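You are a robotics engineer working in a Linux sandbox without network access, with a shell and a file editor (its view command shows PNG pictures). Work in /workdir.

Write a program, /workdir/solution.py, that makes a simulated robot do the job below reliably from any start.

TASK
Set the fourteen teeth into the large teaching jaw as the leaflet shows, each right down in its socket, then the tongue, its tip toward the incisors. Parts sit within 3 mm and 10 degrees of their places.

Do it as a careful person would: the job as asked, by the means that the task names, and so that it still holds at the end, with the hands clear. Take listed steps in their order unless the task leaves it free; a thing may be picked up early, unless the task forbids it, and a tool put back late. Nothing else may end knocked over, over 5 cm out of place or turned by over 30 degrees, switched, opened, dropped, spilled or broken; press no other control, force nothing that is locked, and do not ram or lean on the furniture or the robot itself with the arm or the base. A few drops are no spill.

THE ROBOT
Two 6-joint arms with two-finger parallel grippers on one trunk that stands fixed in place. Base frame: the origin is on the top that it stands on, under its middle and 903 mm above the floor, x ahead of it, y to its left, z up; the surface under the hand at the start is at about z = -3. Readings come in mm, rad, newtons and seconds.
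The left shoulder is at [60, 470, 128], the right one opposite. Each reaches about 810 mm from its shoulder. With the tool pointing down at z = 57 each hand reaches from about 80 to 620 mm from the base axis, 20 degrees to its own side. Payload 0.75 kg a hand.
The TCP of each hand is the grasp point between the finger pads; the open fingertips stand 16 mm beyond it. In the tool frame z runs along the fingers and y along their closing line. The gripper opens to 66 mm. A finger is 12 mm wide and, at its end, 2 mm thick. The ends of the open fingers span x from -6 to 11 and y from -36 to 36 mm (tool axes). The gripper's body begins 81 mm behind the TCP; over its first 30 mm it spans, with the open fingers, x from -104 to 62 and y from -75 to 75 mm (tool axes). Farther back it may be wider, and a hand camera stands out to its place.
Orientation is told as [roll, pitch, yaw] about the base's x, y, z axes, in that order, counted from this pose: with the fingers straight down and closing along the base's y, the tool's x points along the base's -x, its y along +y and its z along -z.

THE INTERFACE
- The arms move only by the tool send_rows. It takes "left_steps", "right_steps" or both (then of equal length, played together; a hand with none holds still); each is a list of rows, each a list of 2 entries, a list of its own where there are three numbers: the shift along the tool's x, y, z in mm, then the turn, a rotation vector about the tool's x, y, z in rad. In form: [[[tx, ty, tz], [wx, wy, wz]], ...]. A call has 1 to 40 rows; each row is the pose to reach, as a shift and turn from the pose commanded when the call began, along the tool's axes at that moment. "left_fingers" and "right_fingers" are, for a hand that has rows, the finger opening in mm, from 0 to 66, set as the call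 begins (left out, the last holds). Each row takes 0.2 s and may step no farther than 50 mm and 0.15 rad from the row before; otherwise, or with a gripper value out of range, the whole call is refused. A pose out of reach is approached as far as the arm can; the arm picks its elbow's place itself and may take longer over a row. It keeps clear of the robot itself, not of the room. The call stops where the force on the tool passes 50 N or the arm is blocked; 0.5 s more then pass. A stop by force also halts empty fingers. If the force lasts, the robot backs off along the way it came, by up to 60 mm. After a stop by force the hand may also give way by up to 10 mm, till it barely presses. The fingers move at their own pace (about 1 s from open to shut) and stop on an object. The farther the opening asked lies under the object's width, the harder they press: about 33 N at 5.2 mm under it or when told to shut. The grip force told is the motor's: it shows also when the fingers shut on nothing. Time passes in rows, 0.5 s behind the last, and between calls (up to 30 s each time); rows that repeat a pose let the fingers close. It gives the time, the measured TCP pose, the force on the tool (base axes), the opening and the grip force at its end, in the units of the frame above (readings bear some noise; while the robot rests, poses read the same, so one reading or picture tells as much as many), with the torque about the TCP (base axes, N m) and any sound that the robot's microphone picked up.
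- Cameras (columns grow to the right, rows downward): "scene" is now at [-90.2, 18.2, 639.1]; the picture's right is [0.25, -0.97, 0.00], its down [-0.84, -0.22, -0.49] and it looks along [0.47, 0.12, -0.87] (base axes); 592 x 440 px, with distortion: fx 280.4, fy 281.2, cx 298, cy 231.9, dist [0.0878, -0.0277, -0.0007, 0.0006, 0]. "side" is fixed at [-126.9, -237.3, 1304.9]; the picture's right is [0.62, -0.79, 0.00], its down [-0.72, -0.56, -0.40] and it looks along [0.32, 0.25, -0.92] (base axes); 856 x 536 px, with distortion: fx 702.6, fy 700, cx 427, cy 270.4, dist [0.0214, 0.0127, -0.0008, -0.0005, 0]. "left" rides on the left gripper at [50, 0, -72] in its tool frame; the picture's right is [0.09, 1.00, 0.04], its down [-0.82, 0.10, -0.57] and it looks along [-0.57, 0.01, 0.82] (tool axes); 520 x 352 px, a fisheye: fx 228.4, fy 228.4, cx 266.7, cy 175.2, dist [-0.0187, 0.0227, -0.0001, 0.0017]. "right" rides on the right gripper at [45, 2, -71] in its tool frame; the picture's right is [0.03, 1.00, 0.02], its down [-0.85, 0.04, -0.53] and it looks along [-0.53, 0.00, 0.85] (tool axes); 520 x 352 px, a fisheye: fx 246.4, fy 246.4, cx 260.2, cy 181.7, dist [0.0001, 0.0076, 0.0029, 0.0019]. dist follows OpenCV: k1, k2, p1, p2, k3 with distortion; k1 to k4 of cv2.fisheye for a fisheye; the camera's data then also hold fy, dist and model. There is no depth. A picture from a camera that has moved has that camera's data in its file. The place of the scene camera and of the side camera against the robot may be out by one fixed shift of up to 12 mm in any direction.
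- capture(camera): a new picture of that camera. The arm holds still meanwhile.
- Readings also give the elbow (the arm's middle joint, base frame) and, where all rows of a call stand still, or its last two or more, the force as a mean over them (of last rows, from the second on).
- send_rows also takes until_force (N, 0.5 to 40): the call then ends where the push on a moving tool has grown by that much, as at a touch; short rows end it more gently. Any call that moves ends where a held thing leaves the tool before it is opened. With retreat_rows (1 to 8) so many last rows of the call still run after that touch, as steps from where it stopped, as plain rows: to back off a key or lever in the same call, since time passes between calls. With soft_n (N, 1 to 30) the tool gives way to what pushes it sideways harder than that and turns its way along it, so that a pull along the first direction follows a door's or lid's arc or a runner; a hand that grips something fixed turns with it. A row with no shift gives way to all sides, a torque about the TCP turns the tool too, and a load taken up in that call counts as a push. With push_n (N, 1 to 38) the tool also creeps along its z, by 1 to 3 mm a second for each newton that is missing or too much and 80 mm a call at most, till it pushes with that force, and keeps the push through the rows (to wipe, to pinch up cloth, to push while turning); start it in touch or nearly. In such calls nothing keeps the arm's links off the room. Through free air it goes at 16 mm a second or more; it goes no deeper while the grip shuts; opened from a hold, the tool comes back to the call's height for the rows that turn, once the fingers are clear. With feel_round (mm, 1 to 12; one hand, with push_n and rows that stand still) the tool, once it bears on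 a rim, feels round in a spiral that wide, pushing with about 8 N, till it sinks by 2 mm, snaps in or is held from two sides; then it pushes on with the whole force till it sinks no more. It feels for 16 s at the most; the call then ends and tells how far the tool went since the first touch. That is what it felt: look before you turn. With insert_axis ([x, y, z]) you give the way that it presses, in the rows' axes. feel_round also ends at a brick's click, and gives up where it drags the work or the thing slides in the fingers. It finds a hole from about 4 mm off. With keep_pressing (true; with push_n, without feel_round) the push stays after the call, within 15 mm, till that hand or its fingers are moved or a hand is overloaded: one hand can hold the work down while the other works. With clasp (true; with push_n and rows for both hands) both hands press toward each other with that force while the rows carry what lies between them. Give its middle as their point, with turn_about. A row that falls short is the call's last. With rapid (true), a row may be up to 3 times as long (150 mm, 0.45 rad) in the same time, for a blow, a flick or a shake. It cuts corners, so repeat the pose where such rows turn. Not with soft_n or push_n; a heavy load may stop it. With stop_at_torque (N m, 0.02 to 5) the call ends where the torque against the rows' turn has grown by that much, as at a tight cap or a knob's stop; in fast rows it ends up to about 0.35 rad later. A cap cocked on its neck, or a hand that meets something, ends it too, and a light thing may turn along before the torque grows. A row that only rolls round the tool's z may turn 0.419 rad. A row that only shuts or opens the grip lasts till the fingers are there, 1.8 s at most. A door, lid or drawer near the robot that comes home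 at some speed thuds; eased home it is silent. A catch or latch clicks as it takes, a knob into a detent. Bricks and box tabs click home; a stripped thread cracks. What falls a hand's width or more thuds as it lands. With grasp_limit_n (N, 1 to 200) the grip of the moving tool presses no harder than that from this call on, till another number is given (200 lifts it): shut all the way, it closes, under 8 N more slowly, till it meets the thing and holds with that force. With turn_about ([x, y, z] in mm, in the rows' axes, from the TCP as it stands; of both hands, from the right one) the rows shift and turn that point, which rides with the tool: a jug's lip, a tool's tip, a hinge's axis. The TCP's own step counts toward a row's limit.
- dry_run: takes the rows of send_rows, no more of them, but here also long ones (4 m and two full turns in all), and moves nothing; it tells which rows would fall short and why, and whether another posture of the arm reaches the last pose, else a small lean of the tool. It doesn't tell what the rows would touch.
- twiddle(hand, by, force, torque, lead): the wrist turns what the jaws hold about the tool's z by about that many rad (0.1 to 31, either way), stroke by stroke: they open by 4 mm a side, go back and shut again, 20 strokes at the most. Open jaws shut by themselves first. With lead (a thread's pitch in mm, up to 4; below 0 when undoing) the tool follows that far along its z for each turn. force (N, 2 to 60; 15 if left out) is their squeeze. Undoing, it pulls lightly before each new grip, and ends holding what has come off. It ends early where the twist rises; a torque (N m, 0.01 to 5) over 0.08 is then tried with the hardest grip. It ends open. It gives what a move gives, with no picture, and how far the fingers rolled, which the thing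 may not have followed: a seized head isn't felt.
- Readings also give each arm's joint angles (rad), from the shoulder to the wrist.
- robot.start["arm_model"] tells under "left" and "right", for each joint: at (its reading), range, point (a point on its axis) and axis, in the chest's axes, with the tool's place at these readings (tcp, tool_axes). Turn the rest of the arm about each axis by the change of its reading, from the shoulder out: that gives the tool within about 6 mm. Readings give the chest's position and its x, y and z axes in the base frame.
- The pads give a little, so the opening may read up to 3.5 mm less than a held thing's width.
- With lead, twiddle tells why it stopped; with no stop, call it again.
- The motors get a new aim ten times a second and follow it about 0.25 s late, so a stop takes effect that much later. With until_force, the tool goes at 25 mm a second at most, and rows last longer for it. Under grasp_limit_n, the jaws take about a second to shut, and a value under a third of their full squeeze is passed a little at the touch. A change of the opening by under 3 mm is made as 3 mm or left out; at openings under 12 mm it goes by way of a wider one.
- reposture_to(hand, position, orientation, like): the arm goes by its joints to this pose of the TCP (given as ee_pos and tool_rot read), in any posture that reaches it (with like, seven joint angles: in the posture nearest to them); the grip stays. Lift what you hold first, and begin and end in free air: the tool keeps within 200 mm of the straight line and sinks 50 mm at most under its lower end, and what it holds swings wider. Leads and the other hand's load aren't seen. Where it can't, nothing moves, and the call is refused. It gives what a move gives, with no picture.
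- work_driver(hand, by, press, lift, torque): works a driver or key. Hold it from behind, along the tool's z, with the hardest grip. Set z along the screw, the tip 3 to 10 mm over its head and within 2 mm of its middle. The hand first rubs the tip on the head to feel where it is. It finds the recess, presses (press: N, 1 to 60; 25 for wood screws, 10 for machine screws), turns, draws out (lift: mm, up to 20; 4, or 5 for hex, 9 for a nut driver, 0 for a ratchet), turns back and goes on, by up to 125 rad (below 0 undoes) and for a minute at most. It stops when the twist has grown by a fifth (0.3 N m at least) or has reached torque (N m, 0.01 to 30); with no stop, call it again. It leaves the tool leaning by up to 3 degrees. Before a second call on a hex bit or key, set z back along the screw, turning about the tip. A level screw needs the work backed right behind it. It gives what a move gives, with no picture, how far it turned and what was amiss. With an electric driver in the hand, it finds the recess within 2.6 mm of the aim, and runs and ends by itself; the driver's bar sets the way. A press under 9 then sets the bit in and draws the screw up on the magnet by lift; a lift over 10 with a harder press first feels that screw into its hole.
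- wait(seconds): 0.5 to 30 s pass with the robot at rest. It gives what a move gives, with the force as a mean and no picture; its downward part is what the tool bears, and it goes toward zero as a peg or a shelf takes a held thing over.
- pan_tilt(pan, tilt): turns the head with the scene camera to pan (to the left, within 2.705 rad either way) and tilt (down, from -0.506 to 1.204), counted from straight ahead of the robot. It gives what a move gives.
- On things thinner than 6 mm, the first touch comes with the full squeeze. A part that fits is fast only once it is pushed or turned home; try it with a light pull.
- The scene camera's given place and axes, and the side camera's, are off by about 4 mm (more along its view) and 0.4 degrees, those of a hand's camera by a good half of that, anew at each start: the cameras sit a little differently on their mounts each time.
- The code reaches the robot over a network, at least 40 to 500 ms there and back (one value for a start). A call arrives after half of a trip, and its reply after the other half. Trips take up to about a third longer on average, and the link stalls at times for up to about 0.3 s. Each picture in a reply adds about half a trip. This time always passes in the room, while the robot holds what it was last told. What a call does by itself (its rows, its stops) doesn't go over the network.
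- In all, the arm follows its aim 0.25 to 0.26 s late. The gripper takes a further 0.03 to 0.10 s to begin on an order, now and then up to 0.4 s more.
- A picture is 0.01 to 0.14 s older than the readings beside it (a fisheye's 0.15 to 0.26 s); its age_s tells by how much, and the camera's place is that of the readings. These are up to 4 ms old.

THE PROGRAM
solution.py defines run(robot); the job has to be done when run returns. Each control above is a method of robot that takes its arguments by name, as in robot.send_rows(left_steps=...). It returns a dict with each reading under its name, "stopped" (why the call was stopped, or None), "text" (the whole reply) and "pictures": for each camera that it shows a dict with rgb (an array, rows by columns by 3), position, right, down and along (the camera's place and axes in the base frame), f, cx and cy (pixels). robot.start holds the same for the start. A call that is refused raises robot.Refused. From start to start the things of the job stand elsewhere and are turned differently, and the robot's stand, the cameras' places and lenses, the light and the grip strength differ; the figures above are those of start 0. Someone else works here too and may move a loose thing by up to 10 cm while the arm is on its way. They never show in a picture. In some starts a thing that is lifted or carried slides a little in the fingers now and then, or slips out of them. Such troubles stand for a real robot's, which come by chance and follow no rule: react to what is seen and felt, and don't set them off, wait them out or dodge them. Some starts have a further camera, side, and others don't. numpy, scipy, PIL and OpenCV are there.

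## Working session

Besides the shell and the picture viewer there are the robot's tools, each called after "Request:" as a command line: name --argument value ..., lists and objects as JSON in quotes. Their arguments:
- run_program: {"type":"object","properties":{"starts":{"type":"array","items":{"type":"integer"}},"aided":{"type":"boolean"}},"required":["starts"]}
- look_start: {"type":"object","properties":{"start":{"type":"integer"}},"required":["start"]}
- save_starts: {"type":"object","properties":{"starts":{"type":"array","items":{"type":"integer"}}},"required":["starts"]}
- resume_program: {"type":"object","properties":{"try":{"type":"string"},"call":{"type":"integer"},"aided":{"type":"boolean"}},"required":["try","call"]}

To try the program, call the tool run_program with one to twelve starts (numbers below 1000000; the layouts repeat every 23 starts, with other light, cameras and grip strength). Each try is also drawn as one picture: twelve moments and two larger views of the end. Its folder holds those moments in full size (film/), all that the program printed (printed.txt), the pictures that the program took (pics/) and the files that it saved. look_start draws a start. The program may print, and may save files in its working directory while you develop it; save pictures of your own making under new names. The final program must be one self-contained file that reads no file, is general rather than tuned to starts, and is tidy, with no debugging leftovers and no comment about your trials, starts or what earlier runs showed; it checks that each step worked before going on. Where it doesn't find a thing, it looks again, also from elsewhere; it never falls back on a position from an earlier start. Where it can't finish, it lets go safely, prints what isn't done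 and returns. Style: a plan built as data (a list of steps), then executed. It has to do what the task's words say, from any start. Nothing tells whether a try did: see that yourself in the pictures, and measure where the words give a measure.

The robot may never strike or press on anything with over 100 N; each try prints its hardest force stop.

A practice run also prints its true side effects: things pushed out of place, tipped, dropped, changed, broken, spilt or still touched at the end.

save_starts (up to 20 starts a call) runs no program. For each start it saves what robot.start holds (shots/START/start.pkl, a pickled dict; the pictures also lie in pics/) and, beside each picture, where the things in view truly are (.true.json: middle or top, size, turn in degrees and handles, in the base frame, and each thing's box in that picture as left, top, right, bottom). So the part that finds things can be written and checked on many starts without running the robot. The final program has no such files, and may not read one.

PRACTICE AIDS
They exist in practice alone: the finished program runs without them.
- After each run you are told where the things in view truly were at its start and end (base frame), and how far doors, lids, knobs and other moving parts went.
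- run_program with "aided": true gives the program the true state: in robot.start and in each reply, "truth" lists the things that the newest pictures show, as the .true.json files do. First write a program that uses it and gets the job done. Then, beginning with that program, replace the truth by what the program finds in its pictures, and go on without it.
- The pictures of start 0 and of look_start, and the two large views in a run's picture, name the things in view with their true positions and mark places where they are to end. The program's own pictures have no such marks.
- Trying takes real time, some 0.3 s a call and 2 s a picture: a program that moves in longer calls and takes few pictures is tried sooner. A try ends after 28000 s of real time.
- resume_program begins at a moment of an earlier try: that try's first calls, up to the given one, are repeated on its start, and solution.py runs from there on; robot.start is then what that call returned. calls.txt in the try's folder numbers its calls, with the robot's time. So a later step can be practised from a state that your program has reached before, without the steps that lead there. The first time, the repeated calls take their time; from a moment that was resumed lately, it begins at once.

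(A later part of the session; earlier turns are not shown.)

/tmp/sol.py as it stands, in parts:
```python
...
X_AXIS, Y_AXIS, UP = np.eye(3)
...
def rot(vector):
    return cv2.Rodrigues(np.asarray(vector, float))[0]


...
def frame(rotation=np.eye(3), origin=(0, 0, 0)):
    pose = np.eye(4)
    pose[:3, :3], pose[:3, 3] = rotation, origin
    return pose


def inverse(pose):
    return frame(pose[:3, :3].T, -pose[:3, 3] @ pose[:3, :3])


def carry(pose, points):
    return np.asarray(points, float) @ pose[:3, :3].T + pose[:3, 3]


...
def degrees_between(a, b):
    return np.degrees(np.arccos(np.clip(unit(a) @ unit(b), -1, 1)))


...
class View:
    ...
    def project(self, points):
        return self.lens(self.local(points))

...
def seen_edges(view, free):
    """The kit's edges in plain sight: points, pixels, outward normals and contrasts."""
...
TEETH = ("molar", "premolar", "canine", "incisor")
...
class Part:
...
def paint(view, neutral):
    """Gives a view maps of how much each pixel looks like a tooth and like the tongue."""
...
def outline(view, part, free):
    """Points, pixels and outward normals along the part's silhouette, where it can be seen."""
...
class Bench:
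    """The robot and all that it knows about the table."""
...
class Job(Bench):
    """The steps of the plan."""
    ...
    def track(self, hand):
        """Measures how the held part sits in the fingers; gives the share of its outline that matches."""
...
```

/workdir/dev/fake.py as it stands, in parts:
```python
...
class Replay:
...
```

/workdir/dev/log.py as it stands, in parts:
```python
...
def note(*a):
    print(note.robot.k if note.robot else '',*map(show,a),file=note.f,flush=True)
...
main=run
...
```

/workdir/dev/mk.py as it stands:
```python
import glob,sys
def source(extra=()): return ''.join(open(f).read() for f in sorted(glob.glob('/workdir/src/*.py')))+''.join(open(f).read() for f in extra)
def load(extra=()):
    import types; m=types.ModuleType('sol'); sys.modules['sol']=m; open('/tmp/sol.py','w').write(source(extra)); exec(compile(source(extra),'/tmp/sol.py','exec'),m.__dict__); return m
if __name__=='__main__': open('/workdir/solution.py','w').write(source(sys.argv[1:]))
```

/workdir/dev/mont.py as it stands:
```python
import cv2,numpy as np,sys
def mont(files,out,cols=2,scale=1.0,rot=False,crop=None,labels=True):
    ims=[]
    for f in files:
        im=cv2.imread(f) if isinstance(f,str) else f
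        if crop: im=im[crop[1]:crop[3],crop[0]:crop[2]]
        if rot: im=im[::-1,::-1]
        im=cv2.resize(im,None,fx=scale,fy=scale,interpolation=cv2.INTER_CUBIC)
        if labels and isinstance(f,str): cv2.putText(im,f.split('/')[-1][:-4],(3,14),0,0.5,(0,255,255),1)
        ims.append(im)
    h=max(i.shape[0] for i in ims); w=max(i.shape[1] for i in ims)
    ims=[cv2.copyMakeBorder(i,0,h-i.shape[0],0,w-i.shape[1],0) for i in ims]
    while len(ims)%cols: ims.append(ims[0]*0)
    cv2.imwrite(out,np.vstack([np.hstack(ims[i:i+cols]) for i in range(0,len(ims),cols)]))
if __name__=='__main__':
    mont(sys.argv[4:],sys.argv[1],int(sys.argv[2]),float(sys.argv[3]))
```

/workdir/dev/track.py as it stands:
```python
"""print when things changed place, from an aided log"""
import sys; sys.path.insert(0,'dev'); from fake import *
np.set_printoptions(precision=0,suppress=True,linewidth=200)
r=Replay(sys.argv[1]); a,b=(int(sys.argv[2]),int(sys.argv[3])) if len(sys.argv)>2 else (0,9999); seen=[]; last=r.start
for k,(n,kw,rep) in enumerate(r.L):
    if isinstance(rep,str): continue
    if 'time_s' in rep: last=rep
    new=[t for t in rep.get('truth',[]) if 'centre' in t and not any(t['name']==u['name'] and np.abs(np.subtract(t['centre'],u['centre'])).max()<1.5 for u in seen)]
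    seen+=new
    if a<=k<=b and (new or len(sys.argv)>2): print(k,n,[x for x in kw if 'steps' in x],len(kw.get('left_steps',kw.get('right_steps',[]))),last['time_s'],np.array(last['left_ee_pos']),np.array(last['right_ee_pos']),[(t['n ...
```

```bash
cd /workdir && python3 dev/brief.py runs/012_start0 runs/012_start15 runs/012_start8 runs/012_start14 | cut -c1-420
```

```text
##### runs/012_start0

     41 stock v16 n15 pre(22 -180 3 t82 m0.75)
41 == mol(-205 13 40 t1 m0.86) left tilt 10.00 to [-75.6 17.6 28.7|0 0 -76] 2.58 c0.02/68 43 FAILED 
     52 stock v4 n15 mol(-247 -6 15 t76 m0.72)
96 == mol(-270 146 33 t1 m0.75) left tilt 10.00 to [-81.7 50.4 28.7|0 0 -83] 2.60 c0.81/69 c0.70/79 w0.2/2.01 t0.73 t0.58 t0.61[-1.8 -0.3 -3.4|1 17 -1] c0.68/91
189 == pre(22 -180 3 t82 m0.75) right tilt 90.00 to [269.7 -190.8 -2.2|62 -65 -73] 20.25 c0.70/109 c0.58/108 w0.4/1.70 t0.68 t0.71 c0.69/187~1.57
219 == pre(224 -189 3 t81 m0.75) right tilt 50.00 to [250.5 -101.1 3.0|0 0 120] 10.79 c0.69/96 c0.64/108 w0.3/0.43 t0.42[0.2 0.0 -2.7|-2 0 -1] t0.53[-0.1 -5.4 -2.8|4 0 -1] t0.50[0.0 -0.2 -3.2|-6 0 -1] t0.57 c0.00/113 245 FAILED 
     254 stock v4 n15 pre(254 -202 2 t82 m0.75)
254 == pre(254 -202 2 t82 m0.75) right tilt 50.00 to [66.9 -8.8 25.2|-0 -0 -114] 7.11 c0.70/98 c0.59/106 w0.3/0.82 t0.49[0.3 -1.2 -2.3|1 7 0] t0.51[-2.8 -0.1 0.9|-1 -3 0] t0.43 t0.43[0.2 -0.5 -4.6|2 65 -1] t0.34 t0.45[-3.3 1.0 2.5|-0 -34 1] t0.59 t0.59 c0.84/46
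321 == can(151 -83 52 t0 m0.76) right tilt -0.00 to [42.4 -45.4 20.8|-0 -0 -138] 3.90 c0.65/47 c0.58/79 w0.2/2.09 t0.78 t0.75[-0.4 0.1 0.0|-1 -7 0] c0.17/51~5.32 346 FAILED gone:pre0.06/81~0.21 
     355 stock v4 n15 pre(87 -88 10 t81 m0.76) can(82 -26 69 t81 m0.66)
377 == inc(-170 -101 46 t1 m0.74) left tilt -0.00 to [-26.1 -56.6 27.7|0 0 155] 3.20 c0.74/33 c0.57/54 w0.9/0.55 t0.59 t0.68[-6.8 0.7 3.0|2 -55 1] 387 replanned [-26.1 -56.6 27.7|0 0 155] t0.62 t0.61 c0.00/49 401 FAILED 
     411 stock v4 n15 inc(54 -168 0 t85 m0.72)
458 == inc(54 -168 0 t85 m0.72) left tilt 70.00 to [-170.2 -101.1 3.0|0 0 120] 13.62 c0.85/82 c0.79/110 w0.1/2.38 t0.71 t0.72 c0.86/108~3.84 p[4.3 -1.2 1.7|-0 -1 0] 11.70 L[2.3 -1.4 2.8|3 4 2]
479 == inc(-170 -98 50 t5 m0.72) left tilt -0.00 to [-26.1 -56.6 27.7|0 0 155] 3.10 c0.95/34 c0.74/58 w-0.1/1.42 t0.59 t0.66[-6.4 -0.1 -2.7|1 -42 0] 488 replanned [-170.2 -101.1 3.0|0 0 -30] t0.58 t0.87[6.3 1.1 -2.7|-2 42 1] t0.60 t0.73[-2.0 -0.2 3.3|-0 -3 -0] c0.81/68
521 == ton(212 86 31 t1 m0.73) right tilt 30.00 to [0.0 38.4 17.7|0 0 -90] 4.59 c0.77/52 c0.65/56 w-0.5/2.61 t0.57 t0.57 t0.62 c0.76/121
##### runs/012_start15

     41 stock v16 n15 pre(143 -180 3 t79 m0.79)
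86 == mol(-216 -56 41 t0 m0.84) left tilt 20.00 to [-75.6 17.6 28.7|0 0 104] 3.47 c0.82/80 c0.49/96 w-0.1/0.54 t0.56 t0.56 t0.46 t0.53[0.3 -2.1 -3.3|-60 -1 -1] t0.55 t0.62[-0.5 -0.2 1.2|36 1 1] 105 replanned [-170.2 -38.9 3.0|0 0 0] t0.49[0.1 0.0 1.5|8 -8 0] t0.60[-0.0 0.9 4.3|23 -1 1] t0.60 c0.88/111
118 == mol(-170 -39 43 t0 m0.84) right tilt 20.00 to [-75.6 17.6 28.7|0 0 -76] 3.06 c0.84/62 c0.74/68 w0.1/2.87 t0.58 t0.60[-2.8 0.5 -0.2|0 -0 -0] t0.68 c0.77/98
144 == mol(-170 85 46 t0 m0.85) left tilt 30.00 to [-81.7 50.4 28.7|0 0 -83] 3.71 c0.49/65 c0.50/74 w1.1/1.00 t0.57 t0.57 t0.62 c0.57/86
211 == pre(143 -180 3 t79 m0.79) right tilt 40.00 to [66.9 -8.8 25.2|0 0 66] 7.29 c0.70/79 c0.64/100 w0.3/1.12 t0.60 t0.60 t0.55 t0.57[3.3 -0.4 -3.3|1 4 0] c0.89/25
236 == pre(-226 132 38 t1 m0.71) left tilt 10.00 to [-170.2 23.3 3.0|0 0 -30] 9.22 c0.87/58 c0.75/82 w0.1/2.83 t0.59 t0.61[2.1 0.9 -0.1|1 1 -0] t0.77 c0.88/96~3.83 p[0.7 0.9 3.0|0 -0 0] 11.80 L[0.6 0.1 3.8|0 1 -1]
258 == pre(-170 23 52 t1 m0.71) right tilt 20.00 to [-66.9 -8.8 25.2|0 0 -66] 3.51 c0.93/54 c0.84/75 w0.2/6.14 t0.48 t0.65[-3.2 1.1 -2.6|-2 1 -0] t0.55 t0.62[7.3 -0.9 5.3|1 4 -1] c0.80/39
299 == can(-271 -36 52 t0 m0.78) right tilt 40.00 to [170.2 -101.1 3.0|0 0 -60] 11.54 c0.84/68 c0.78/88 w-0.4/2.08 t0.74 t0.79 c0.05/92 323 FAILED 
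     332 stock v4 n15 can(226 -98 10 t82 m0.81)
332 == can(226 -98 10 t82 m0.81) right tilt 120.00 to [149.7 -191.4 -3.8|-118 5 136] 28.67 c0.85/84 c0.83/80 w0.2/0.75 t0.77 t0.79 c0.84/162
353 == can(97 -188 3 t83 m0.81) right tilt 50.00 to [170.2 -101.1 3.0|0 0 30] 12.05 c0.88/88 c0.82/109 w0.2/2.35 t0.66[-0.4 -2.8 -1.2|2 -2 0] t0.66 c0.09/91~1.82 372 FAILED 
     381 stock v4 n15 can(213 -92 9 t117 m0.80)
381 == can(213 -92 9 t117 m0.80) right tilt 100.00 to [142.8 -171.0 -3.8|96 30 -107] 23.19 c0.85/81 c0.85/97 w0.3/2.35 t0.77 t0.82 c0.87/169~3.81 p[7.3 1.5 2.7|0 -1 -1] 14.20 L[2.8 -1.2 2.3|1 0 3]
402 == can(100 -205 1 t82 m0.80) right tilt 50.00 to [170.2 -101.1 3.0|0 0 60] 15.58 c0.90/90 c0.85/109 w-0.2/1.33 t0.62 t0.64 c0.05/111 430 FAILED 
     439 stock v4 n15 can(199 -73 9 t83 m0.79)
439 == can(199 -73 9 t83 m0.79) right tilt 60.00 to [170.2 -101.1 3.0|0 0 -60] 13.71 c0.85/75 c0.78/111 w-0.5/1.21 t0.69 t0.67 c0.07/99 461 FAILED 
     470 stock v4 n15 can(208 -102 10 t83 m0.83)
470 == can(208 -102 10 t83 m0.83) right tilt 70.00 to [170.2 -101.1 3.0|0 0 150] 13.87 c0.83/93 c0.84/113 w-0.5/1.21 t0.56 t0.60[-1.8 -2.2 0.5|13 -7 -0] 479 replanned [209.7 -190.0 -3.7|63 -63 -73] t0.79 t0.83 c0.85/169~3.34 p[-2.1 5.5 2.4|1 1 -0] 13.90 L[1.7 -2.9 -0.4|2 2 -1]
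490 == can(158 -192 1 t84 m0.83) right tilt 50.00 to [170.2 -101.1 3.0|0 0 120] 12.78 c0.86/86 c0.83/108 w-0.4/1.01 t0.78 t0.72 c0.02/92 511 FAILED 
     520 stock v4 n15 can(218 -89 9 t111 m0.81)
520 == can(218 -89 9 t111 m0.81) right tilt 100.00 to [29.7 -189.8 -3.4|33 -77 -37] 24.02 c0.88/89 c0.81/101 w1.3/2.15 t0.15 t0.65[-1.9 -0.7 1.3|14 -6 1] 535 replanned [-81.3 -169.3 -3.4|90 1 73] t0.67[-1.8 -1.3 -2.4|0 2 -0] t0.69 c0.63/165~3.37 p[3.3 -6.6 2.6|-1 -0 -0] 13.50 L[-1.0 -2.9 1.3|1 1 -2]
545 == can(-42 -206 1 t82 m0.81) right tilt 50.00 to [170.2 -101.1 3.0|0 0 180] 13.35 c0.62/88 c0.57/108 w0.5/3.26 t0.67 t0.68 c0.06/112~2.68 572 FAILED 
     581 stock v4 n15 can(214 -85 8 t115 m0.84)
581 == can(214 -85 8 t115 m0.84) right tilt 100.00 to [145.5 -174.7 -3.6|67 -50 -37] 23.24 c0.88/89 c0.84/102 w-0.5/0.65 t0.76 t0.74 c0.81/174~4.84 600 FAILED 
     609 stock v4 n15 can(101 -205 1 t83 m0.81)
609 == can(101 -205 1 t83 m0.81) right tilt -40.00 to [170.2 -101.1 3.0|0 0 90] 13.70 c0.87/59 c0.63/48 w-0.4/1.76 t0.80 t0.77 c0.94/64
694 == inc(-170 -101 48 t0 m0.77) right tilt -10.00 to [9.0 -61.7 27.7|-0 -0 -171] 3.94 c0.89/25 c0.70/41 w0.2/3.85 t0.74 t0.62 c0.96/22
718 == inc(-231 10 44 t0 m0.78) left tilt -20.00 to [-26.1 -56.6 27.7|0 0 155] 8.21 c0.93/31 c0.74/49 w0.2/0.51 t0.76 t0.56[0.9 -2.3 0.3|2 2 -1] t0.74[-0.4 -0.8 -4.6|1 -2 -0] c0.93/37
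##### runs/012_start8

     41 stock v16 n15 mol(-24 163 5 t78 m0.71)
64 == mol(-140 -26 40 t0 m0.83) right tilt 20.00 to [81.7 50.4 28.7|0 0 83] 2.91 c0.84/74 c0.74/90 w0.1/3.47 t0.71 t0.62 c0.68/93
115 == mol(-24 163 5 t78 m0.71) right tilt -90.00 to [89.0 -192.7 -1.7|53 -64 -75] 21.32 c0.67/109 c0.67/117 w0.0/2.97 t0.62 t0.65 c0.78/167~3.21 p[-0.0 -0.2 -0.2|-0 -0 -0] 11.60 L[1.9 -2.6 -0.1|1 1 -9]
141 == mol(50 -191 6 t77 m0.71) right tilt 40.00 to [170.2 9.9 3.0|-0 -0 -90] 9.93 c0.76/111 c0.69/129 w-0.2/0.31 t0.53 t0.57[-0.2 -4.1 -2.7|-46 -4 1] t0.64 c0.00/119 163 FAILED 
     172 stock v4 n15 mol(218 -15 16 t75 m0.78)
172 == mol(218 -15 16 t75 m0.78) right tilt 40.00 to [-81.7 50.4 28.7|0 0 97] 9.45 c0.84/82 c0.77/100 w0.0/1.19 t0.61 t0.42[0.2 -0.2 -1.0|-1 -9 -0] t0.44[5.4 -0.6 -2.7|1 7 0] c0.68/79
263 == pre(-225 33 45 t0 m0.81) left tilt 10.00 to [-170.2 23.3 3.0|0 0 -60] 9.32 c0.90/57 c0.83/80 w0.2/0.98 t0.79 t0.84 c0.90/96~6.02 284 FAILED 
     293 stock v4 n15 pre(-170 24 54 t0 m0.81)
293 == pre(-170 24 54 t0 m0.81) right tilt 30.00 to [66.9 -8.8 25.2|-0 -0 -114] 4.67 c0.89/67 c0.68/85 w0.2/1.52 t0.52 t0.53[-1.1 -0.2 -0.2|1 -6 0] t0.59 t0.59 c0.69/47
403 == inc(-170 -101 46 t0 m0.75) left tilt 10.00 to [-26.1 -56.6 27.7|0 0 155] 3.77 c0.89/37 c0.70/59 w0.2/0.60 t0.59[0.4 -1.0 0.3|1 -8 0] t0.69[3.9 -0.5 -0.3|-2 26 1] 413 replanned [-26.1 -56.6 27.7|0 0 -25] t0.49[-0.2 -0.7 0.5|6 -2 0] t0.60[-0.5 -0.2 7.3|3 -21 0] 416 replanned [-170.2 -101.1 3.0|0 0 120] t0.70 t0.75 t0.73 t0.69 c0.87/75~3.83 p[2.6 0.0 4.7|-0 -0 0] 20.70 L[-2.6 0.6 2.7|-1 -5 2]
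441 == inc(-169 -104 50 t5 m0.75) right tilt 10.00 to [26.1 -56.6 27.7|-0 -0 -155] 3.70 c0.89/36 c0.84/64 w0.1/1.71 t0.67[-0.6 -0.3 0.1|-1 7 0] t0.51 t0.64[1.1 0.0 -0.1|1 -7 -0] c0.95/25
471 == inc(-249 6 44 t0 m0.77) left tilt 10.00 to [-26.1 -56.6 27.7|0 0 -25] 3.86 c0.78/44 c0.75/73 w0.1/1.17 t0.62[-0.7 0.0 -0.3|-0 9 -0] t0.50 t0.66[5.8 0.3 -4.0|-2 -6 1] c0.94/25
##### runs/012_start14

     41 stock v16 n15 pre(191 -180 3 t81 m0.77) mol(-336 -99 8 t75 m0.71)
108 == mol(-336 -99 8 t75 m0.71) left tilt -90.00 to [-208.8 -185.8 -0.6|91 23 111] 19.10 c0.73/92 c0.62/101 w-0.1/1.90 t0.61 t0.65 c0.76/169~3.22 p[-0.0 -0.8 0.5|-0 -0 -0] 12.70 L[0.3 -1.8 -2.7|0 1 -1]
131 == mol(-172 -189 8 t76 m0.71) right tilt -40.00 to [170.2 9.9 3.0|0 0 0] 11.35 c0.90/72~3.59 134 FAILED 
     145 stock v4 n15 mol(-172 -189 8 t75 m0.76)
145 == mol(-172 -189 8 t75 m0.76) right tilt -40.00 to [170.2 9.9 3.0|0 0 0] 12.07 c0.91/72 c0.72/66 w-0.3/1.01 t0.88 t0.88 c0.94/126
269 == pre(191 -180 3 t81 m0.77) right tilt 50.00 to [66.9 -8.8 25.2|0 0 66] 6.99 c0.67/102 c0.58/107 w0.3/0.78 t0.54[0.3 0.0 -3.0|0 -3 -0] t0.54[0.3 0.0 -3.0|0 -3 -0] t0.45[-0.4 -0.3 2.3|1 6 -0] t0.45[2.2 -0.6 4.3|2 14 0] c0.74/32
344 == inc(182 -64 44 t0 m0.80) right tilt 10.00 to [9.0 -61.7 27.7|0 0 9] 3.08 c0.75/55 c0.73/86 w0.1/1.21 t0.41 t0.46[0.5 -4.0 6.1|4 1 -0] t0.61 c0.93/62
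```

```bash
cd /workdir && ls runs/012_start15 runs/012_start15/film | head -40; ls runs/012_start15/pics | wc -l; tail -3 runs/012_start15/calls.txt; df -h /workdir | tail -1; du -sh runs
```

```text
runs/012_start15:
calls.txt
film
film.png
log.pkl
notes.txt
pics
printed.txt
solution.py

runs/012_start15/film:
00_0s.png
01_41s.png
02_100s.png
03_180s.png
04_252s.png
05_411s.png
06_579s.png
07_886s.png
08_1051s.png
09_1233s.png
10_1525s.png
11_1721s.png
456
769 1713.9 s capture
770 1715.3 s send_rows
771 1720.5 s send_rows
/dev/vda        252G  2.6G   79G   4% /
839M	runs
```

View /workdir/start0/pics/000_scene.png

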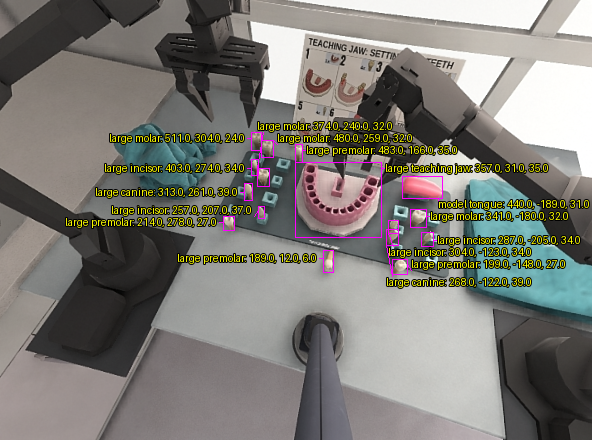

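```bash
cd /workdir && awk '$1>=299 && $1<=324' runs/012_start15/notes.txt | cut -c1-200; awk '$1>=353 && $1<=373' runs/012_start15/notes.txt | cut -c1-200;  python3 dev/track.py runs/012_start15 310 323 | cut -c1-250
```

```text
299 confirm canine 2 0.86 28 0.67
299 left [-0.5 -0.4 0.1|-0 -0 0]
299 == can(-271 -36 52 t0 m0.78) right y [-1.  0.  0.] tilt 40.00 to [170.2 -101.1 3.0|0 0 -60] 11.54
301 confirm canine 1 0.84 68 0.35
304 confirm canine 1 0.78 88 0.49
308 closed 2.08 18.10 19.81
312 track 0.74 18.10 [-1.1 0.0 -1.6|0 -1 -0]
314 track 0.79 18.10 [-0.0 0.1 -0.1|0 -0 -0]
317 pressed [-5.7 10.6 8.6|1 1 -0] 18.40
318 pressed [-3.8 10.9 4.8|2 1 -1] 16.60
323 confirm canine 2 0.05 92 1.01
323 left [0.0 0.0 0.0|0 0 0]
323 FAILED
353 confirm canine 2 0.84 162 1.16
353 left [1.0 -0.6 0.3|0 1 1]
353 == can(97 -188 3 t83 m0.81) right y [0.1 1.  0. ] tilt 50.00 to [170.2 -101.1 3.0|0 0 30] 12.05
355 confirm canine 1 0.88 88 0.55
358 confirm canine 1 0.82 109 0.45
359 closed 2.35 15.10 16.22
362 track 0.66 15.00 [-0.4 -2.8 -1.2|2 -2 0]
364 track 0.66 15.00 [-0.2 -0.0 -0.3|-0 -0 -0]
366 pressed [7.1 2.3 5.7|0 -1 -0] 16.00
367 pressed [7.3 1.5 2.7|0 -1 -1] 14.20
372 confirm canine 2 0.09 91 1.82
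372 left [0.0 0.0 0.0|0 0 0]
372 FAILED
310 send_rows ['right_steps'] 40 694.9 [279. 448. 300.] [ 262. -259.   99.] [('canine', [264.0, -260.0, 73.0], 4)]
311 send_rows ['right_steps'] 3 696.2 [279. 448. 300.] [ 261. -260.   92.] [('canine', [263.0, -262.0, 66.0], 2)]
312 capture [] 0 696.2 [279. 448. 300.] [ 261. -260.   92.] []
313 send_rows ['right_steps'] 3 698.0 [279. 448. 300.] [ 261. -259.   81.] [('canine', [263.0, -261.0, 55.0], 3)]
314 capture [] 0 698.0 [279. 448. 300.] [ 261. -259.   81.] []
315 send_rows ['right_steps'] 2 699.5 [279. 448. 300.] [ 260. -259.   79.] []
316 send_rows ['right_steps'] 5 701.3 [279. 448. 300.] [ 265. -257.   74.] [('canine', [266.0, -260.0, 50.0], 7)]
317 send_rows ['right_steps'] 5 703.0 [279. 448. 300.] [ 269. -264.   71.] [('canine', [268.0, -265.0, 49.0], 16)]
318 send_rows ['right_steps'] 5 704.8 [279. 448. 300.] [ 267. -264.   67.] []
319 send_rows ['right_steps'] 4 706.5 [279. 448. 300.] [ 260. -257.   59.] [('canine', [249.0, -304.0, 7.0], 82)]
320 send_rows ['right_steps'] 6 708.4 [279. 448. 300.] [ 259. -259.   98.] []
321 capture [] 0 708.4 [279. 448. 300.] [ 259. -259.   98.] []
322 send_rows ['right_steps'] 17 713.2 [279. 448. 300.] [ 233. -274.  127.] []
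323 capture [] 0 713.2 [279. 448. 300.] [ 233. -274.  127.] []
```

```bash
cd /workdir && export OMP_NUM_THREADS=1 && cat > dev/t23.py <<'EOF'
"""replay and keep all track() views with in-hand estimates and truth"""
import sys,pickle,copy; sys.path.insert(0,'dev')
import mk; from fake import Replay
d=sys.argv[1]
S=mk.load(['dev/log.py']); r=S.note.robot=Replay(d); S.note.f=open('/dev/null','w')
recs=[]
olook=S.Bench.look
def look(self,hand):
    v=olook(self,hand); arm=self.arms[hand]
    recs.append(dict(k=r.k,hand=hand,view=v,tool=arm.tool,opening=arm.opening,truth=r.last.get('truth'),values=self.calibration.values.copy(),
        held=(self.held[hand][0].kind,self.held[hand][1].copy()) if hand in self.held else None,
        parts=[S.Part(p.kind,p.pose.copy()) for p in self.parts if not (hand in self.held and p is self.held[hand][0])],take=cur.get('take'),neutral=self.neutral.get(hand)))
    return v
S.Bench.look=look; cur={}
otake=S.Job.take
def take(self,part,grip):
    cur['take']=dict(k=r.k,kind=part.kind,grip=grip.tool,width=grip.width,pose=part.pose.copy())
    ok=otake(self,part,grip)
    if ok: cur['take']['in_hand']=self.held[grip.hand][1].copy(); cur['take']['pose']=part.pose.copy()
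    return ok
S.Job.take=take
try: S.main(r)
except StopIteration as e: print(e)
for x in recs:
    v=x['view']
    for a in ('ivory','yellow','red'):
        if hasattr(v,a): delattr(v,a)
pickle.dump(recs,open(d+'/recs.pkl','wb')); print(len(recs),r.k)
EOF
(time python3 dev/t23.py runs/012_start15) 2>&1 | tail -5 & (time python3 dev/t23.py runs/012_start0) 2>&1 | tail -5; wait
```

```text
151 554

real	2m13.392s
user	2m8.867s
sys	0m2.316s
223 771

real	2m46.657s
user	2m41.250s
sys	0m2.965s
```

```bash
cd /workdir && export OMP_NUM_THREADS=1 && (python3 dev/t23.py runs/012_start8 >/dev/null & python3 dev/t23.py runs/012_start14 > /dev/null &) ; cat > dev/hh.py <<'EOF'
import sys,pickle,time; sys.path.insert(0,'dev')
import mk; S=mk.load(['dev/log.py']); from sol import *
from mont import mont
HT=dict(incisor=57,canine=68,premolar=58,molar=52.5,tongue=45)
def recs(d):
    R=pickle.load(open(d+'/recs.pkl','rb'))
    for x in R:
        if x['neutral'] is not None and x['held']: paint(x['view'],x['neutral'])
    return R
def zoom(v,centre,size=(130,130),z=4,dots=()):
    o=np.round(centre).astype(int)-np.array(size)//2
    im=cv2.warpAffine(v.rgb[...,::-1],np.array([[z,0,-z*o[0]],[0,z,-z*o[1]]],float),(size[0]*z,size[1]*z),flags=cv2.INTER_CUBIC)
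    for u,c in dots:
        for q in u: cv2.circle(im,tuple(np.round((q-o)*z*16).astype(int)),16,c,-1,cv2.LINE_AA,4)
    return im
EOF
cat > dev/t24.py <<'EOF'
from hh import *
R=recs(sys.argv[1]); ims=[]
for x in R:
    if x['k'] in map(int,sys.argv[2:]):
        v=x['view']; p=Part(x['held'][0],x['tool']@x['held'][1]); c=v.project(carry(p.pose,UP*25))
        ims+=[zoom(v,c,(110,130),4,[(outline(v,p,v.free)[1],(255,0,0)),(seen_edges(v,v.free)[1],(0,0,255))])]
mont(ims,'v/a.png',3)
EOF
cd /workdir && PYTHONPATH=dev python3 dev/t24.py runs/012_start15 312 314 364 423 424 425 452 453 454 455 503 504 505 506; grep -E "track|pressed" runs/012_start15/notes.txt | awk '$1>400 && $1<630' | cut -c1-100
```

```text
418 track 0.62 15.00 [0.0 0.3 -0.4|0 1 -0]
420 track 0.64 15.00 [-0.1 0.0 -0.0|-1 -2 0]
424 pressed [4.3 2.3 3.0|0 -1 0] 13.20
425 pressed [2.7 1.8 -0.1|0 -1 0] 11.80
448 track 0.69 18.10 [-0.5 0.1 -1.5|-2 -1 0]
450 track 0.67 18.10 [-0.0 0.1 -0.0|2 -0 0]
455 pressed [-2.1 6.6 5.8|1 1 -0] 16.30
456 pressed [-2.1 5.5 2.4|1 1 -0] 13.90
479 track 0.56 18.20 [-1.0 -1.0 -1.1|-0 -1 0]
479 track 0.60 18.20 [-1.8 -2.2 0.5|13 -7 -0]
481 track 0.79 18.20 [-0.1 -0.2 0.1|-1 0 0]
483 track 0.83 18.20 [0.2 0.3 -0.7|2 1 0]
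501 track 0.78 18.10 [-1.1 -0.1 -1.2|0 -2 -0]
503 track 0.72 18.10 [-0.2 -0.3 -0.2|-1 -0 -0]
505 pressed [3.5 -7.2 6.0|-2 -1 -0] 16.10
506 pressed [3.3 -6.6 2.6|-1 -0 -0] 13.50
535 track 0.15 19.00 [-1.3 0.3 -0.8|2 -2 -0]
535 track 0.65 19.00 [-1.9 -0.7 1.3|14 -6 1]
537 track 0.67 18.80 [-1.8 -1.3 -2.4|0 2 -0]
539 track 0.69 18.80 [-0.5 -0.3 -0.7|0 -1 -0]
561 track 0.67 18.30 [1.0 -1.8 -1.8|3 4 -0]
563 track 0.68 18.30 [-0.2 -0.5 -0.2|0 -0 -0]
566 pressed [-3.4 -3.7 -0.8|-1 1 -0] 7.10
567 pressed [-3.5 -3.8 -0.8|-1 1 -0] 12.60
591 track 0.76 18.20 [-0.5 0.1 -0.6|-0 -0 0]
593 track 0.74 18.20 [0.1 0.3 -0.3|-0 0 0]
618 track 0.80 18.10 [0.7 0.6 0.2|-0 3 0]
620 track 0.77 18.10 [0.3 0.0 0.2|-0 2 0]
623 pressed [-0.6 -0.4 -1.1|-0 -0 0] 4.40
624 pressed [-0.6 -0.4 -1.2|-0 -0 0] 9.10Traceback (most recent call last):
  File "/workdir/dev/t24.py", line 1, in <module>
    from hh import *
  File "/workdir/dev/hh.py", line 2, in <module>
    import mk; S=mk.load(['dev/log.py']); from sol import *
                 ~~~~~~~^^^^^^^^^^^^^^^^
  File "/workdir/dev/mk.py", line 4, in load
    import types; m=types.ModuleType('sol'); sys.modules['sol']=m; open('/tmp/sol.py','w').write(source(extra)); exec(compile(source(extra),'/tmp/sol.py','exec'),m.__dict__); return m
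                                                                                                                 ~~~~^^^^^^^^^^^^^^^^^^^^^^^^^^^^^^^^^^^^^^^^^^^^^^^^^^^^^^^^
  File "/tmp/sol.py", line 10, in <module>
    import cv2
ModuleNotFoundError: No module named 'cv2'
```

View /workdir/v/a.png

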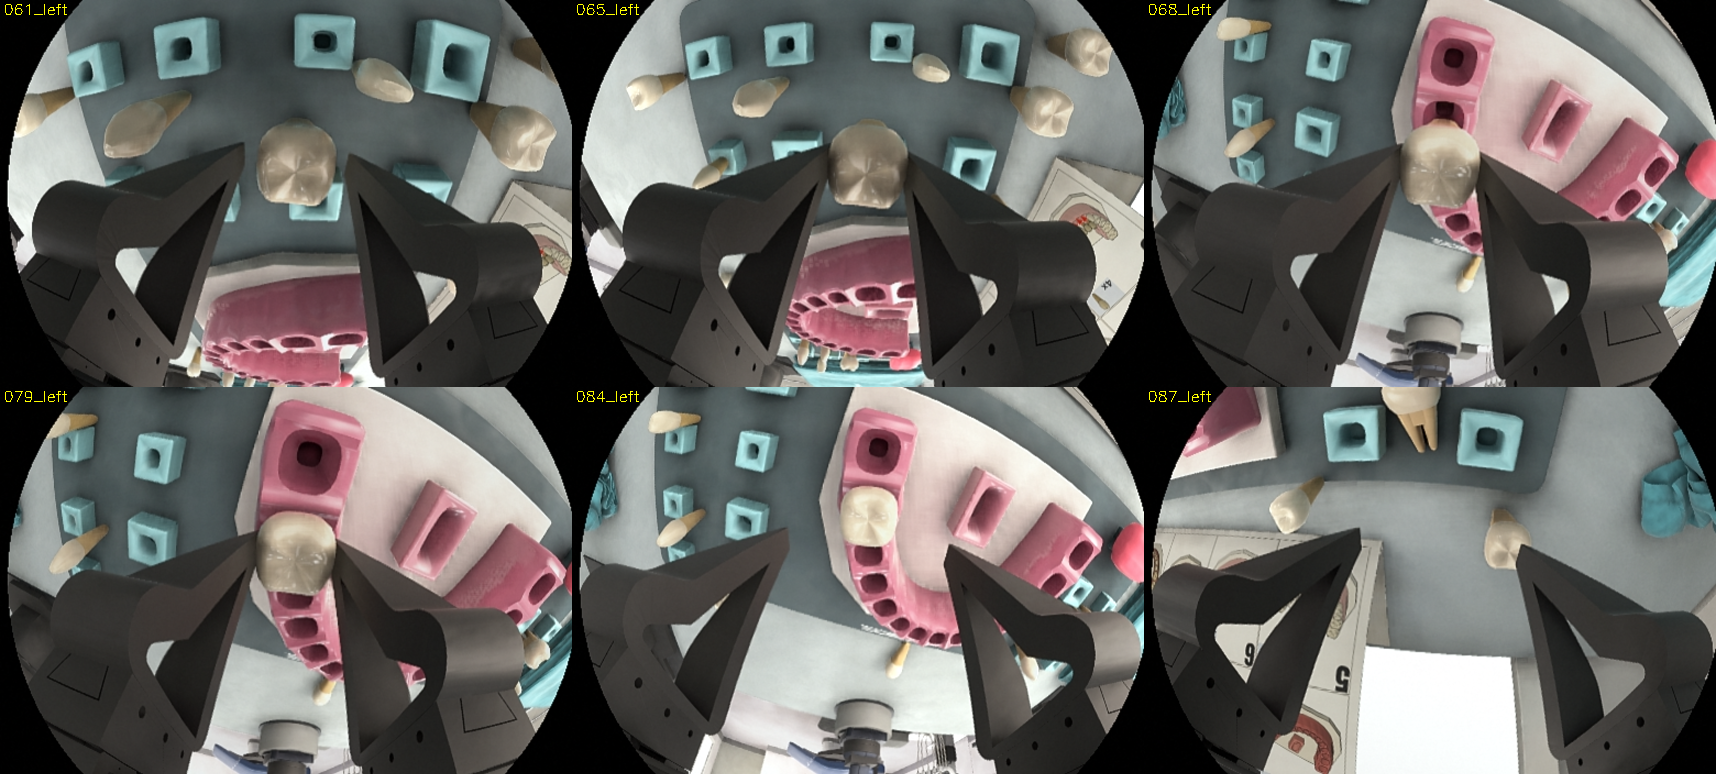

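```bash
cd /workdir && export OMP_NUM_THREADS=1 && python3 dev/t24.py runs/012_start15 314 364 420 450 503 563 620 && echo ok
```

```text
ok
```

View /workdir/v/a.png

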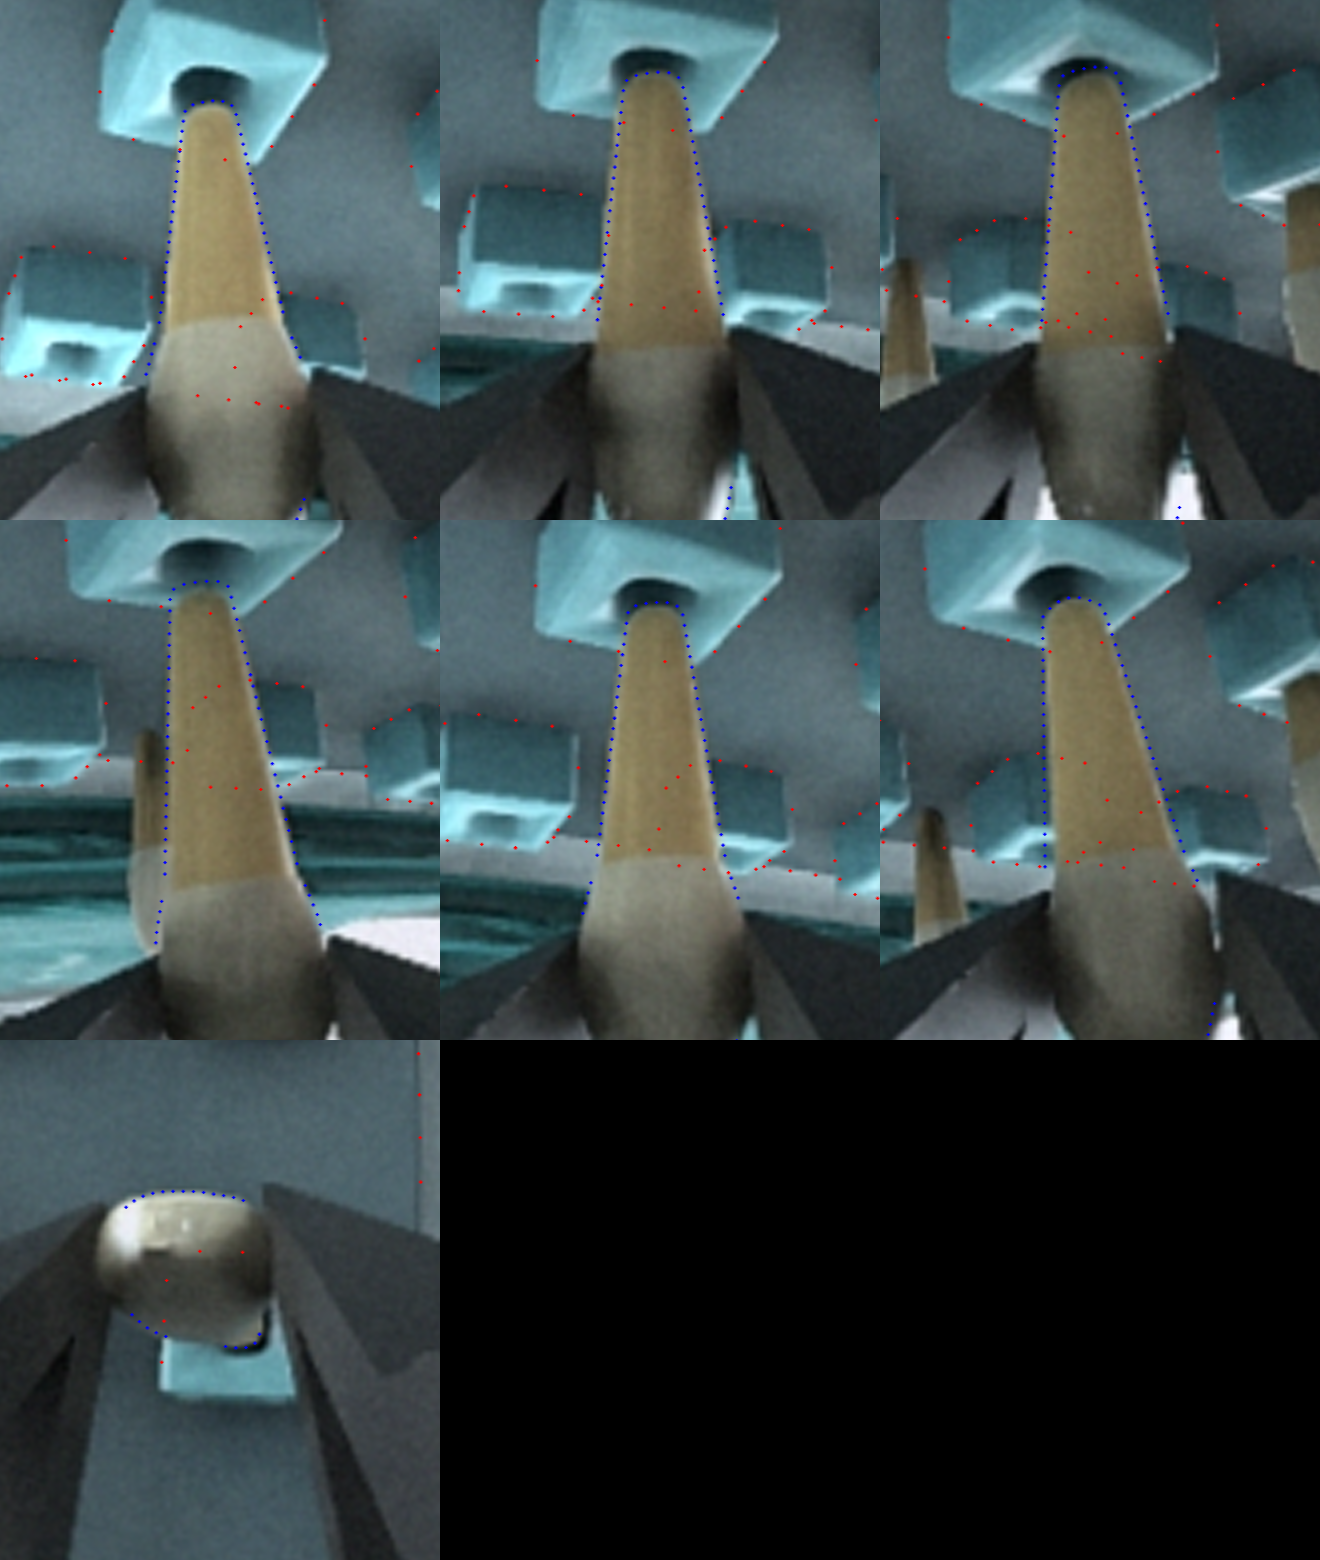

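```bash
cd /workdir && export OMP_NUM_THREADS=1 && cat >> dev/hh.py <<'EOF'
def centre(p): return carry(p.pose,UP*HT[p.kind]/2)
def true_frame(R):
    """similarity from the true base frame to the kit frame, from the standing teeth"""
    x=R[-1]; val=x['values']; K=inverse(frame(rot(UP*val[3]),val[:3])); T=K/val[4]; T[3,3]=1
    pairs={}
    for x in R[16:]:
        for t in x['truth'] or []:
            k=t['name'].split()[-1]
            if k in TEETH and t['tilt']<3:
                for p in x['parts']:
                    if p.kind==k and np.linalg.norm(centre(p)-carry(T,t['centre']))<9 and p.pose[2,2]>.99: pairs[tuple(t['centre'])]=centre(p)
    A=np.array(list(pairs)); B=np.array(list(pairs.values())); ok=np.ones(len(A),bool)
    for _ in range(3):
        a,b=A[ok]-A[ok].mean(0),B[ok]-B[ok].mean(0); th=np.arctan2((a[:,0]*b[:,1]-a[:,1]*b[:,0]).sum(),(a[:,:2]*b[:,:2]).sum()); sc=np.sqrt((b[:,:2]**2).sum()/(a[:,:2]**2).sum()); Q=rot(UP*th)*sc; T=frame(Q,B[ok].mean(0)-Q@A[ok].mean(0))
        e=np.linalg.norm(carry(T,A)-B,axis=1); ok=e<1.8
    print('frame',len(A),ok.sum(),'rms %.2f'%np.sqrt((e[ok]**2).mean()),'scale %.4f %.4f'%(1/sc,val[4]),'offset',carry(inverse(T),[0,0,0])-val[:3])
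    return T
EOF
cat > dev/t25.py <<'EOF'
from hh import *
for d in sys.argv[1:]:
  R=recs(d); T=true_frame(R); last=None
  for i,x in enumerate(R):
    if x['held']:
        k=x['held'][0]; p0=Part(k,x['tool']@x['take']['in_hand'])
        ts=[t for t in x['truth'] if t['name'].endswith(k)]
        if not ts: continue
        t=min(ts,key=lambda t:np.linalg.norm(carry(T,t['centre'])-centre(p0))); c=carry(T,t['centre'])
        g=x['take']['grip']; tilt=np.degrees(np.arctan2(-g[2,0],-g[2,2])); pg=Part(k,x['tool']@inverse(g))
        # axes: horizontal along pads, closing, up
        y=x['tool'][:3,1]; A=np.array([np.cross(y,UP),y,UP])
        if last!=x['take']['k']: print(); print(x['k'],k[:3],x['hand'][0],'x' if abs(g[0,1])>.9 else 'y','%4.0f'%tilt,'from t%.0f'%degrees_between(x['take']['pose'][:3,2],UP),end=' ')
        else: continue
        last=x['take']['k']
        print('| plan',A@(c-centre(pg)),'meas',A@(c-centre(p0)),'tilt %.0f/%d'%(degrees_between(p0.pose[:3,2],UP),t['tilt']),'yaw %.0f'%((t['yaw']+np.degrees(np.arctan2(T[1,0],T[0,0])-np.arctan2(p0.pose[1,0],p0.pose[0,0]))+90)%180-90),end='')
  print()
EOF
python3 dev/t25.py runs/012_start15 runs/012_start0
```

```text
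frame 51 50 rms 0.91 scale 0.9688 0.9706 offset [25.3 -8.7 -1.2]

56 mol r y   10 from t0 | plan [-1.2 -1.  -0.4] meas [-1.2 -0.7  0.3] tilt 0/0 yaw 1
76 mol r y   10 from t0 | plan [-1.6 -0.3  1. ] meas [ 0.1 -1.9  0.4] tilt 1/2 yaw 1
99 mol l x   20 from t0 | plan [-0.1 -0.4  0.8] meas [-0.4 -0.7  0.5] tilt 1/1 yaw 1
134 mol r y   20 from t0 | plan [-0.9 -0.2 -1. ] meas [ 0.9 -0.6  1.3] tilt 0/1 yaw 1
154 mol l y   30 from t1 | plan [ 1.6 -0.4 -0.5] meas [ 1.2 -0.5 -1.3] tilt 1/3 yaw -10
175 pre r y   10 from t1 | plan [ 0.1  0.3 -0.1] meas [0.7 0.3 0. ] tilt 1/1 yaw -1
199 pre l x   20 from t0 | plan [0.6 0.1 1.1] meas [ 0.4 -0.3  0.9] tilt 1/2 yaw 0
224 pre r y   40 from t80 | plan [-1.4 -0.6  0. ] meas [-0.7 -1.3  0.4] tilt 4/5 yaw -4
248 pre l y   10 from t1 | plan [ 0.5 -0.9 -0.9] meas [ 3.2  0.  -0.2] tilt 1/2 yaw -1
268 pre r y   20 from t0 | plan [1.9 0.5 5.5] meas [ 0.2 -0.2 -0.3] tilt 3/5 yaw -0
289 can r y   10 from t1 | plan [-1.3 -0.6  2. ] meas [-0.6 -0.6  0.4] tilt 4/4 yaw -0
312 can r x   40 from t2 | plan [-0.3 -1.   0.7] meas [-0.3  0.7 -0.5] tilt 1/2 yaw 1
344 can r y  120 from t84 | plan [-1.9 -0.7 -0.7] meas [-1.7 -0.1 -0.4] tilt 83/81 yaw -37
362 can r y   50 from t81 | plan [-0.7 -0.6  1.2] meas [-0.8 -2.8  0.6] tilt 1/4 yaw 3
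392 can r y  100 from t120 | plan [-0.9  0.4  0.1] meas [ 0.9 -1.1 -0.4] tilt 82/79 yaw -0
418 can r y   50 from t82 | plan [ 0.1 -0.3 -0.2] meas [-1.2  0.  -0.2] tilt 1/1 yaw -5
448 can r x   60 from t82 | plan [-0.5 -0.6 -1.6] meas [-0.4  0.5 -0.9] tilt 1/4 yaw 4
479 can r x   70 from t84 | plan [-0.6  0.4  0.1] meas [-0.5 -0.1 -1.1] tilt 1/2 yaw 7
501 can r x   50 from t83 | plan [-1.6  0.7 -0.5] meas [-2.  -0.2 -0.9] tilt 1/3 yaw -0
535 can r y  100 from t112 | plan [-2.1 -4.9 -5.6] meas [-1.4 -6.7 -6.3] tilt 82/72 yaw 7
561 can r y   50 from t82 | plan [ 0.4 -1.8 -0.1] meas [-0.5  1.  -1.6] tilt 1/5 yaw -43
591 can r x  100 from t117 | plan [-0.4  0.4  0.8] meas [-0.3 -0.1  0. ] tilt 82/80 yaw 0
618 can r x  -40 from t84 | plan [1.  1.1 1.9] meas [ 0.7 -0.5  1.4] tilt 1/4 yaw 4
639 can r y   10 from t1 | plan [1.2 0.6 0.4] meas [ 1.1 -0.1 -0.1] tilt 3/3 yaw -1
661 inc r x   10 from t0 | plan [0.1 0.2 1.8] meas [0.1 0.1 1.3] tilt 1/1 yaw -0
682 inc r y   -0 from t1 | plan [-0.2 -0.1  0.3] meas [-0.1 -0.3  0.6] tilt 4/5 yaw 3
706 inc r y  -10 from t1 | plan [-0.9 -0.1  5.2] meas [-1.8  1.   1.7] tilt 4/3 yaw 5
728 inc l y  -20 from t1 | plan [ 1.2  0.5 -0.3] meas [1.3 0.1 0.1] tilt 3/3 yaw -2
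754 ton r y   10 from t1 | plan [-1.1  0.4  0.1] meas [-0.6 -0.2  0.7] tilt 1/1 yaw 0
frame 18 18 rms 0.74 scale 1.0222 1.0193 offset [-24.1  -0.7  -2.1]

64 mol r y   10 from t1 | plan [0.1 0.2 0.3] meas [-0.3 -0.  -0.9] tilt 0/1 yaw -1
86 mol l y   10 from t1 | plan [ 0.   0.5 -1.8] meas [ 0.8  0.1 -1.7] tilt 1/1 yaw 0
107 mol l y   10 from t0 | plan [ 0.4 -0.3 -0.5] meas [-0.9 -0.5 -2. ] tilt 2/5 yaw 0
132 pre l y   10 from t0 | plan [-1.2 -0.3 -0.7] meas [ 0.1 -0.4 -0. ] tilt 1/0 yaw 1
155 pre r y   10 from t0 | plan [ 1.1  1.8 -3.4] meas [ 1.2  1.5 -3.4] tilt 1/0 yaw -0
178 pre l y   10 from t1 | plan [ 2.   1.  -1.3] meas [ 0.9  0.5 -1.4] tilt 4/3 yaw -1
205 pre r x   90 from t85 | plan [ 1.7 -1.1 -0. ] meas [ 0.6 -1.5 -1.3] tilt 82/77 yaw -1
235 pre r x   50 from t82 | plan [ 0.9  0.4 -3.1] meas [ 1.   0.6 -3.4] tilt 1/2 yaw -3
270 pre r y   50 from t81 | plan [-1.2 -0.4  0.2] meas [-0.5 -0.7  0.6] tilt 2/4 yaw 4
305 can l y   -0 from t0 | plan [-0.1  0.9 -1.6] meas [-0.4  0.9 -0.6] tilt 4/4 yaw 0
332 can r y   -0 from t0 | plan [0.5 1.5 0.8] meas [ 0.9 -0.1 -0.4] tilt 4/2 yaw -0
367 inc l x   -0 from t1 | plan [ 1.  -0.1 -0.3] meas [ 0.8  0.1 -0.9] tilt 1/2 yaw -1
387 inc l y   -0 from t2 | plan [-0.6  0.1  1.4] meas [-0.5  0.7  1.2] tilt 4/5 yaw 16
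422 inc r y   -0 from t0 | plan [-0.3 -0.2  1. ] meas [ 0.4 -0.6  0.4] tilt 4/5 yaw 3
446 inc r y   10 from t1 | plan [-0.2  0.4  0.9] meas [0.4 0.1 0.8] tilt 3/2 yaw -2
468 inc l y   70 from t84 | plan [-2.3 -0.7  0.9] meas [-0.9 -2.5  0.3] tilt 1/1 yaw 2
488 inc l y   -0 from t5 | plan [0.7 0.2 1.5] meas [0.5 0.9 0.2] tilt 3/4 yaw 1
511 inc l y   -0 from t2 | plan [-0.5  0.2  2.6] meas [-0.2 -0.1  3.1] tilt 4/4 yaw 1
539 ton r y   30 from t1 | plan [ 0.4 -0.7  0.9] meas [-0.9 -0.5 -1.3] tilt 1/2 yaw 1
```

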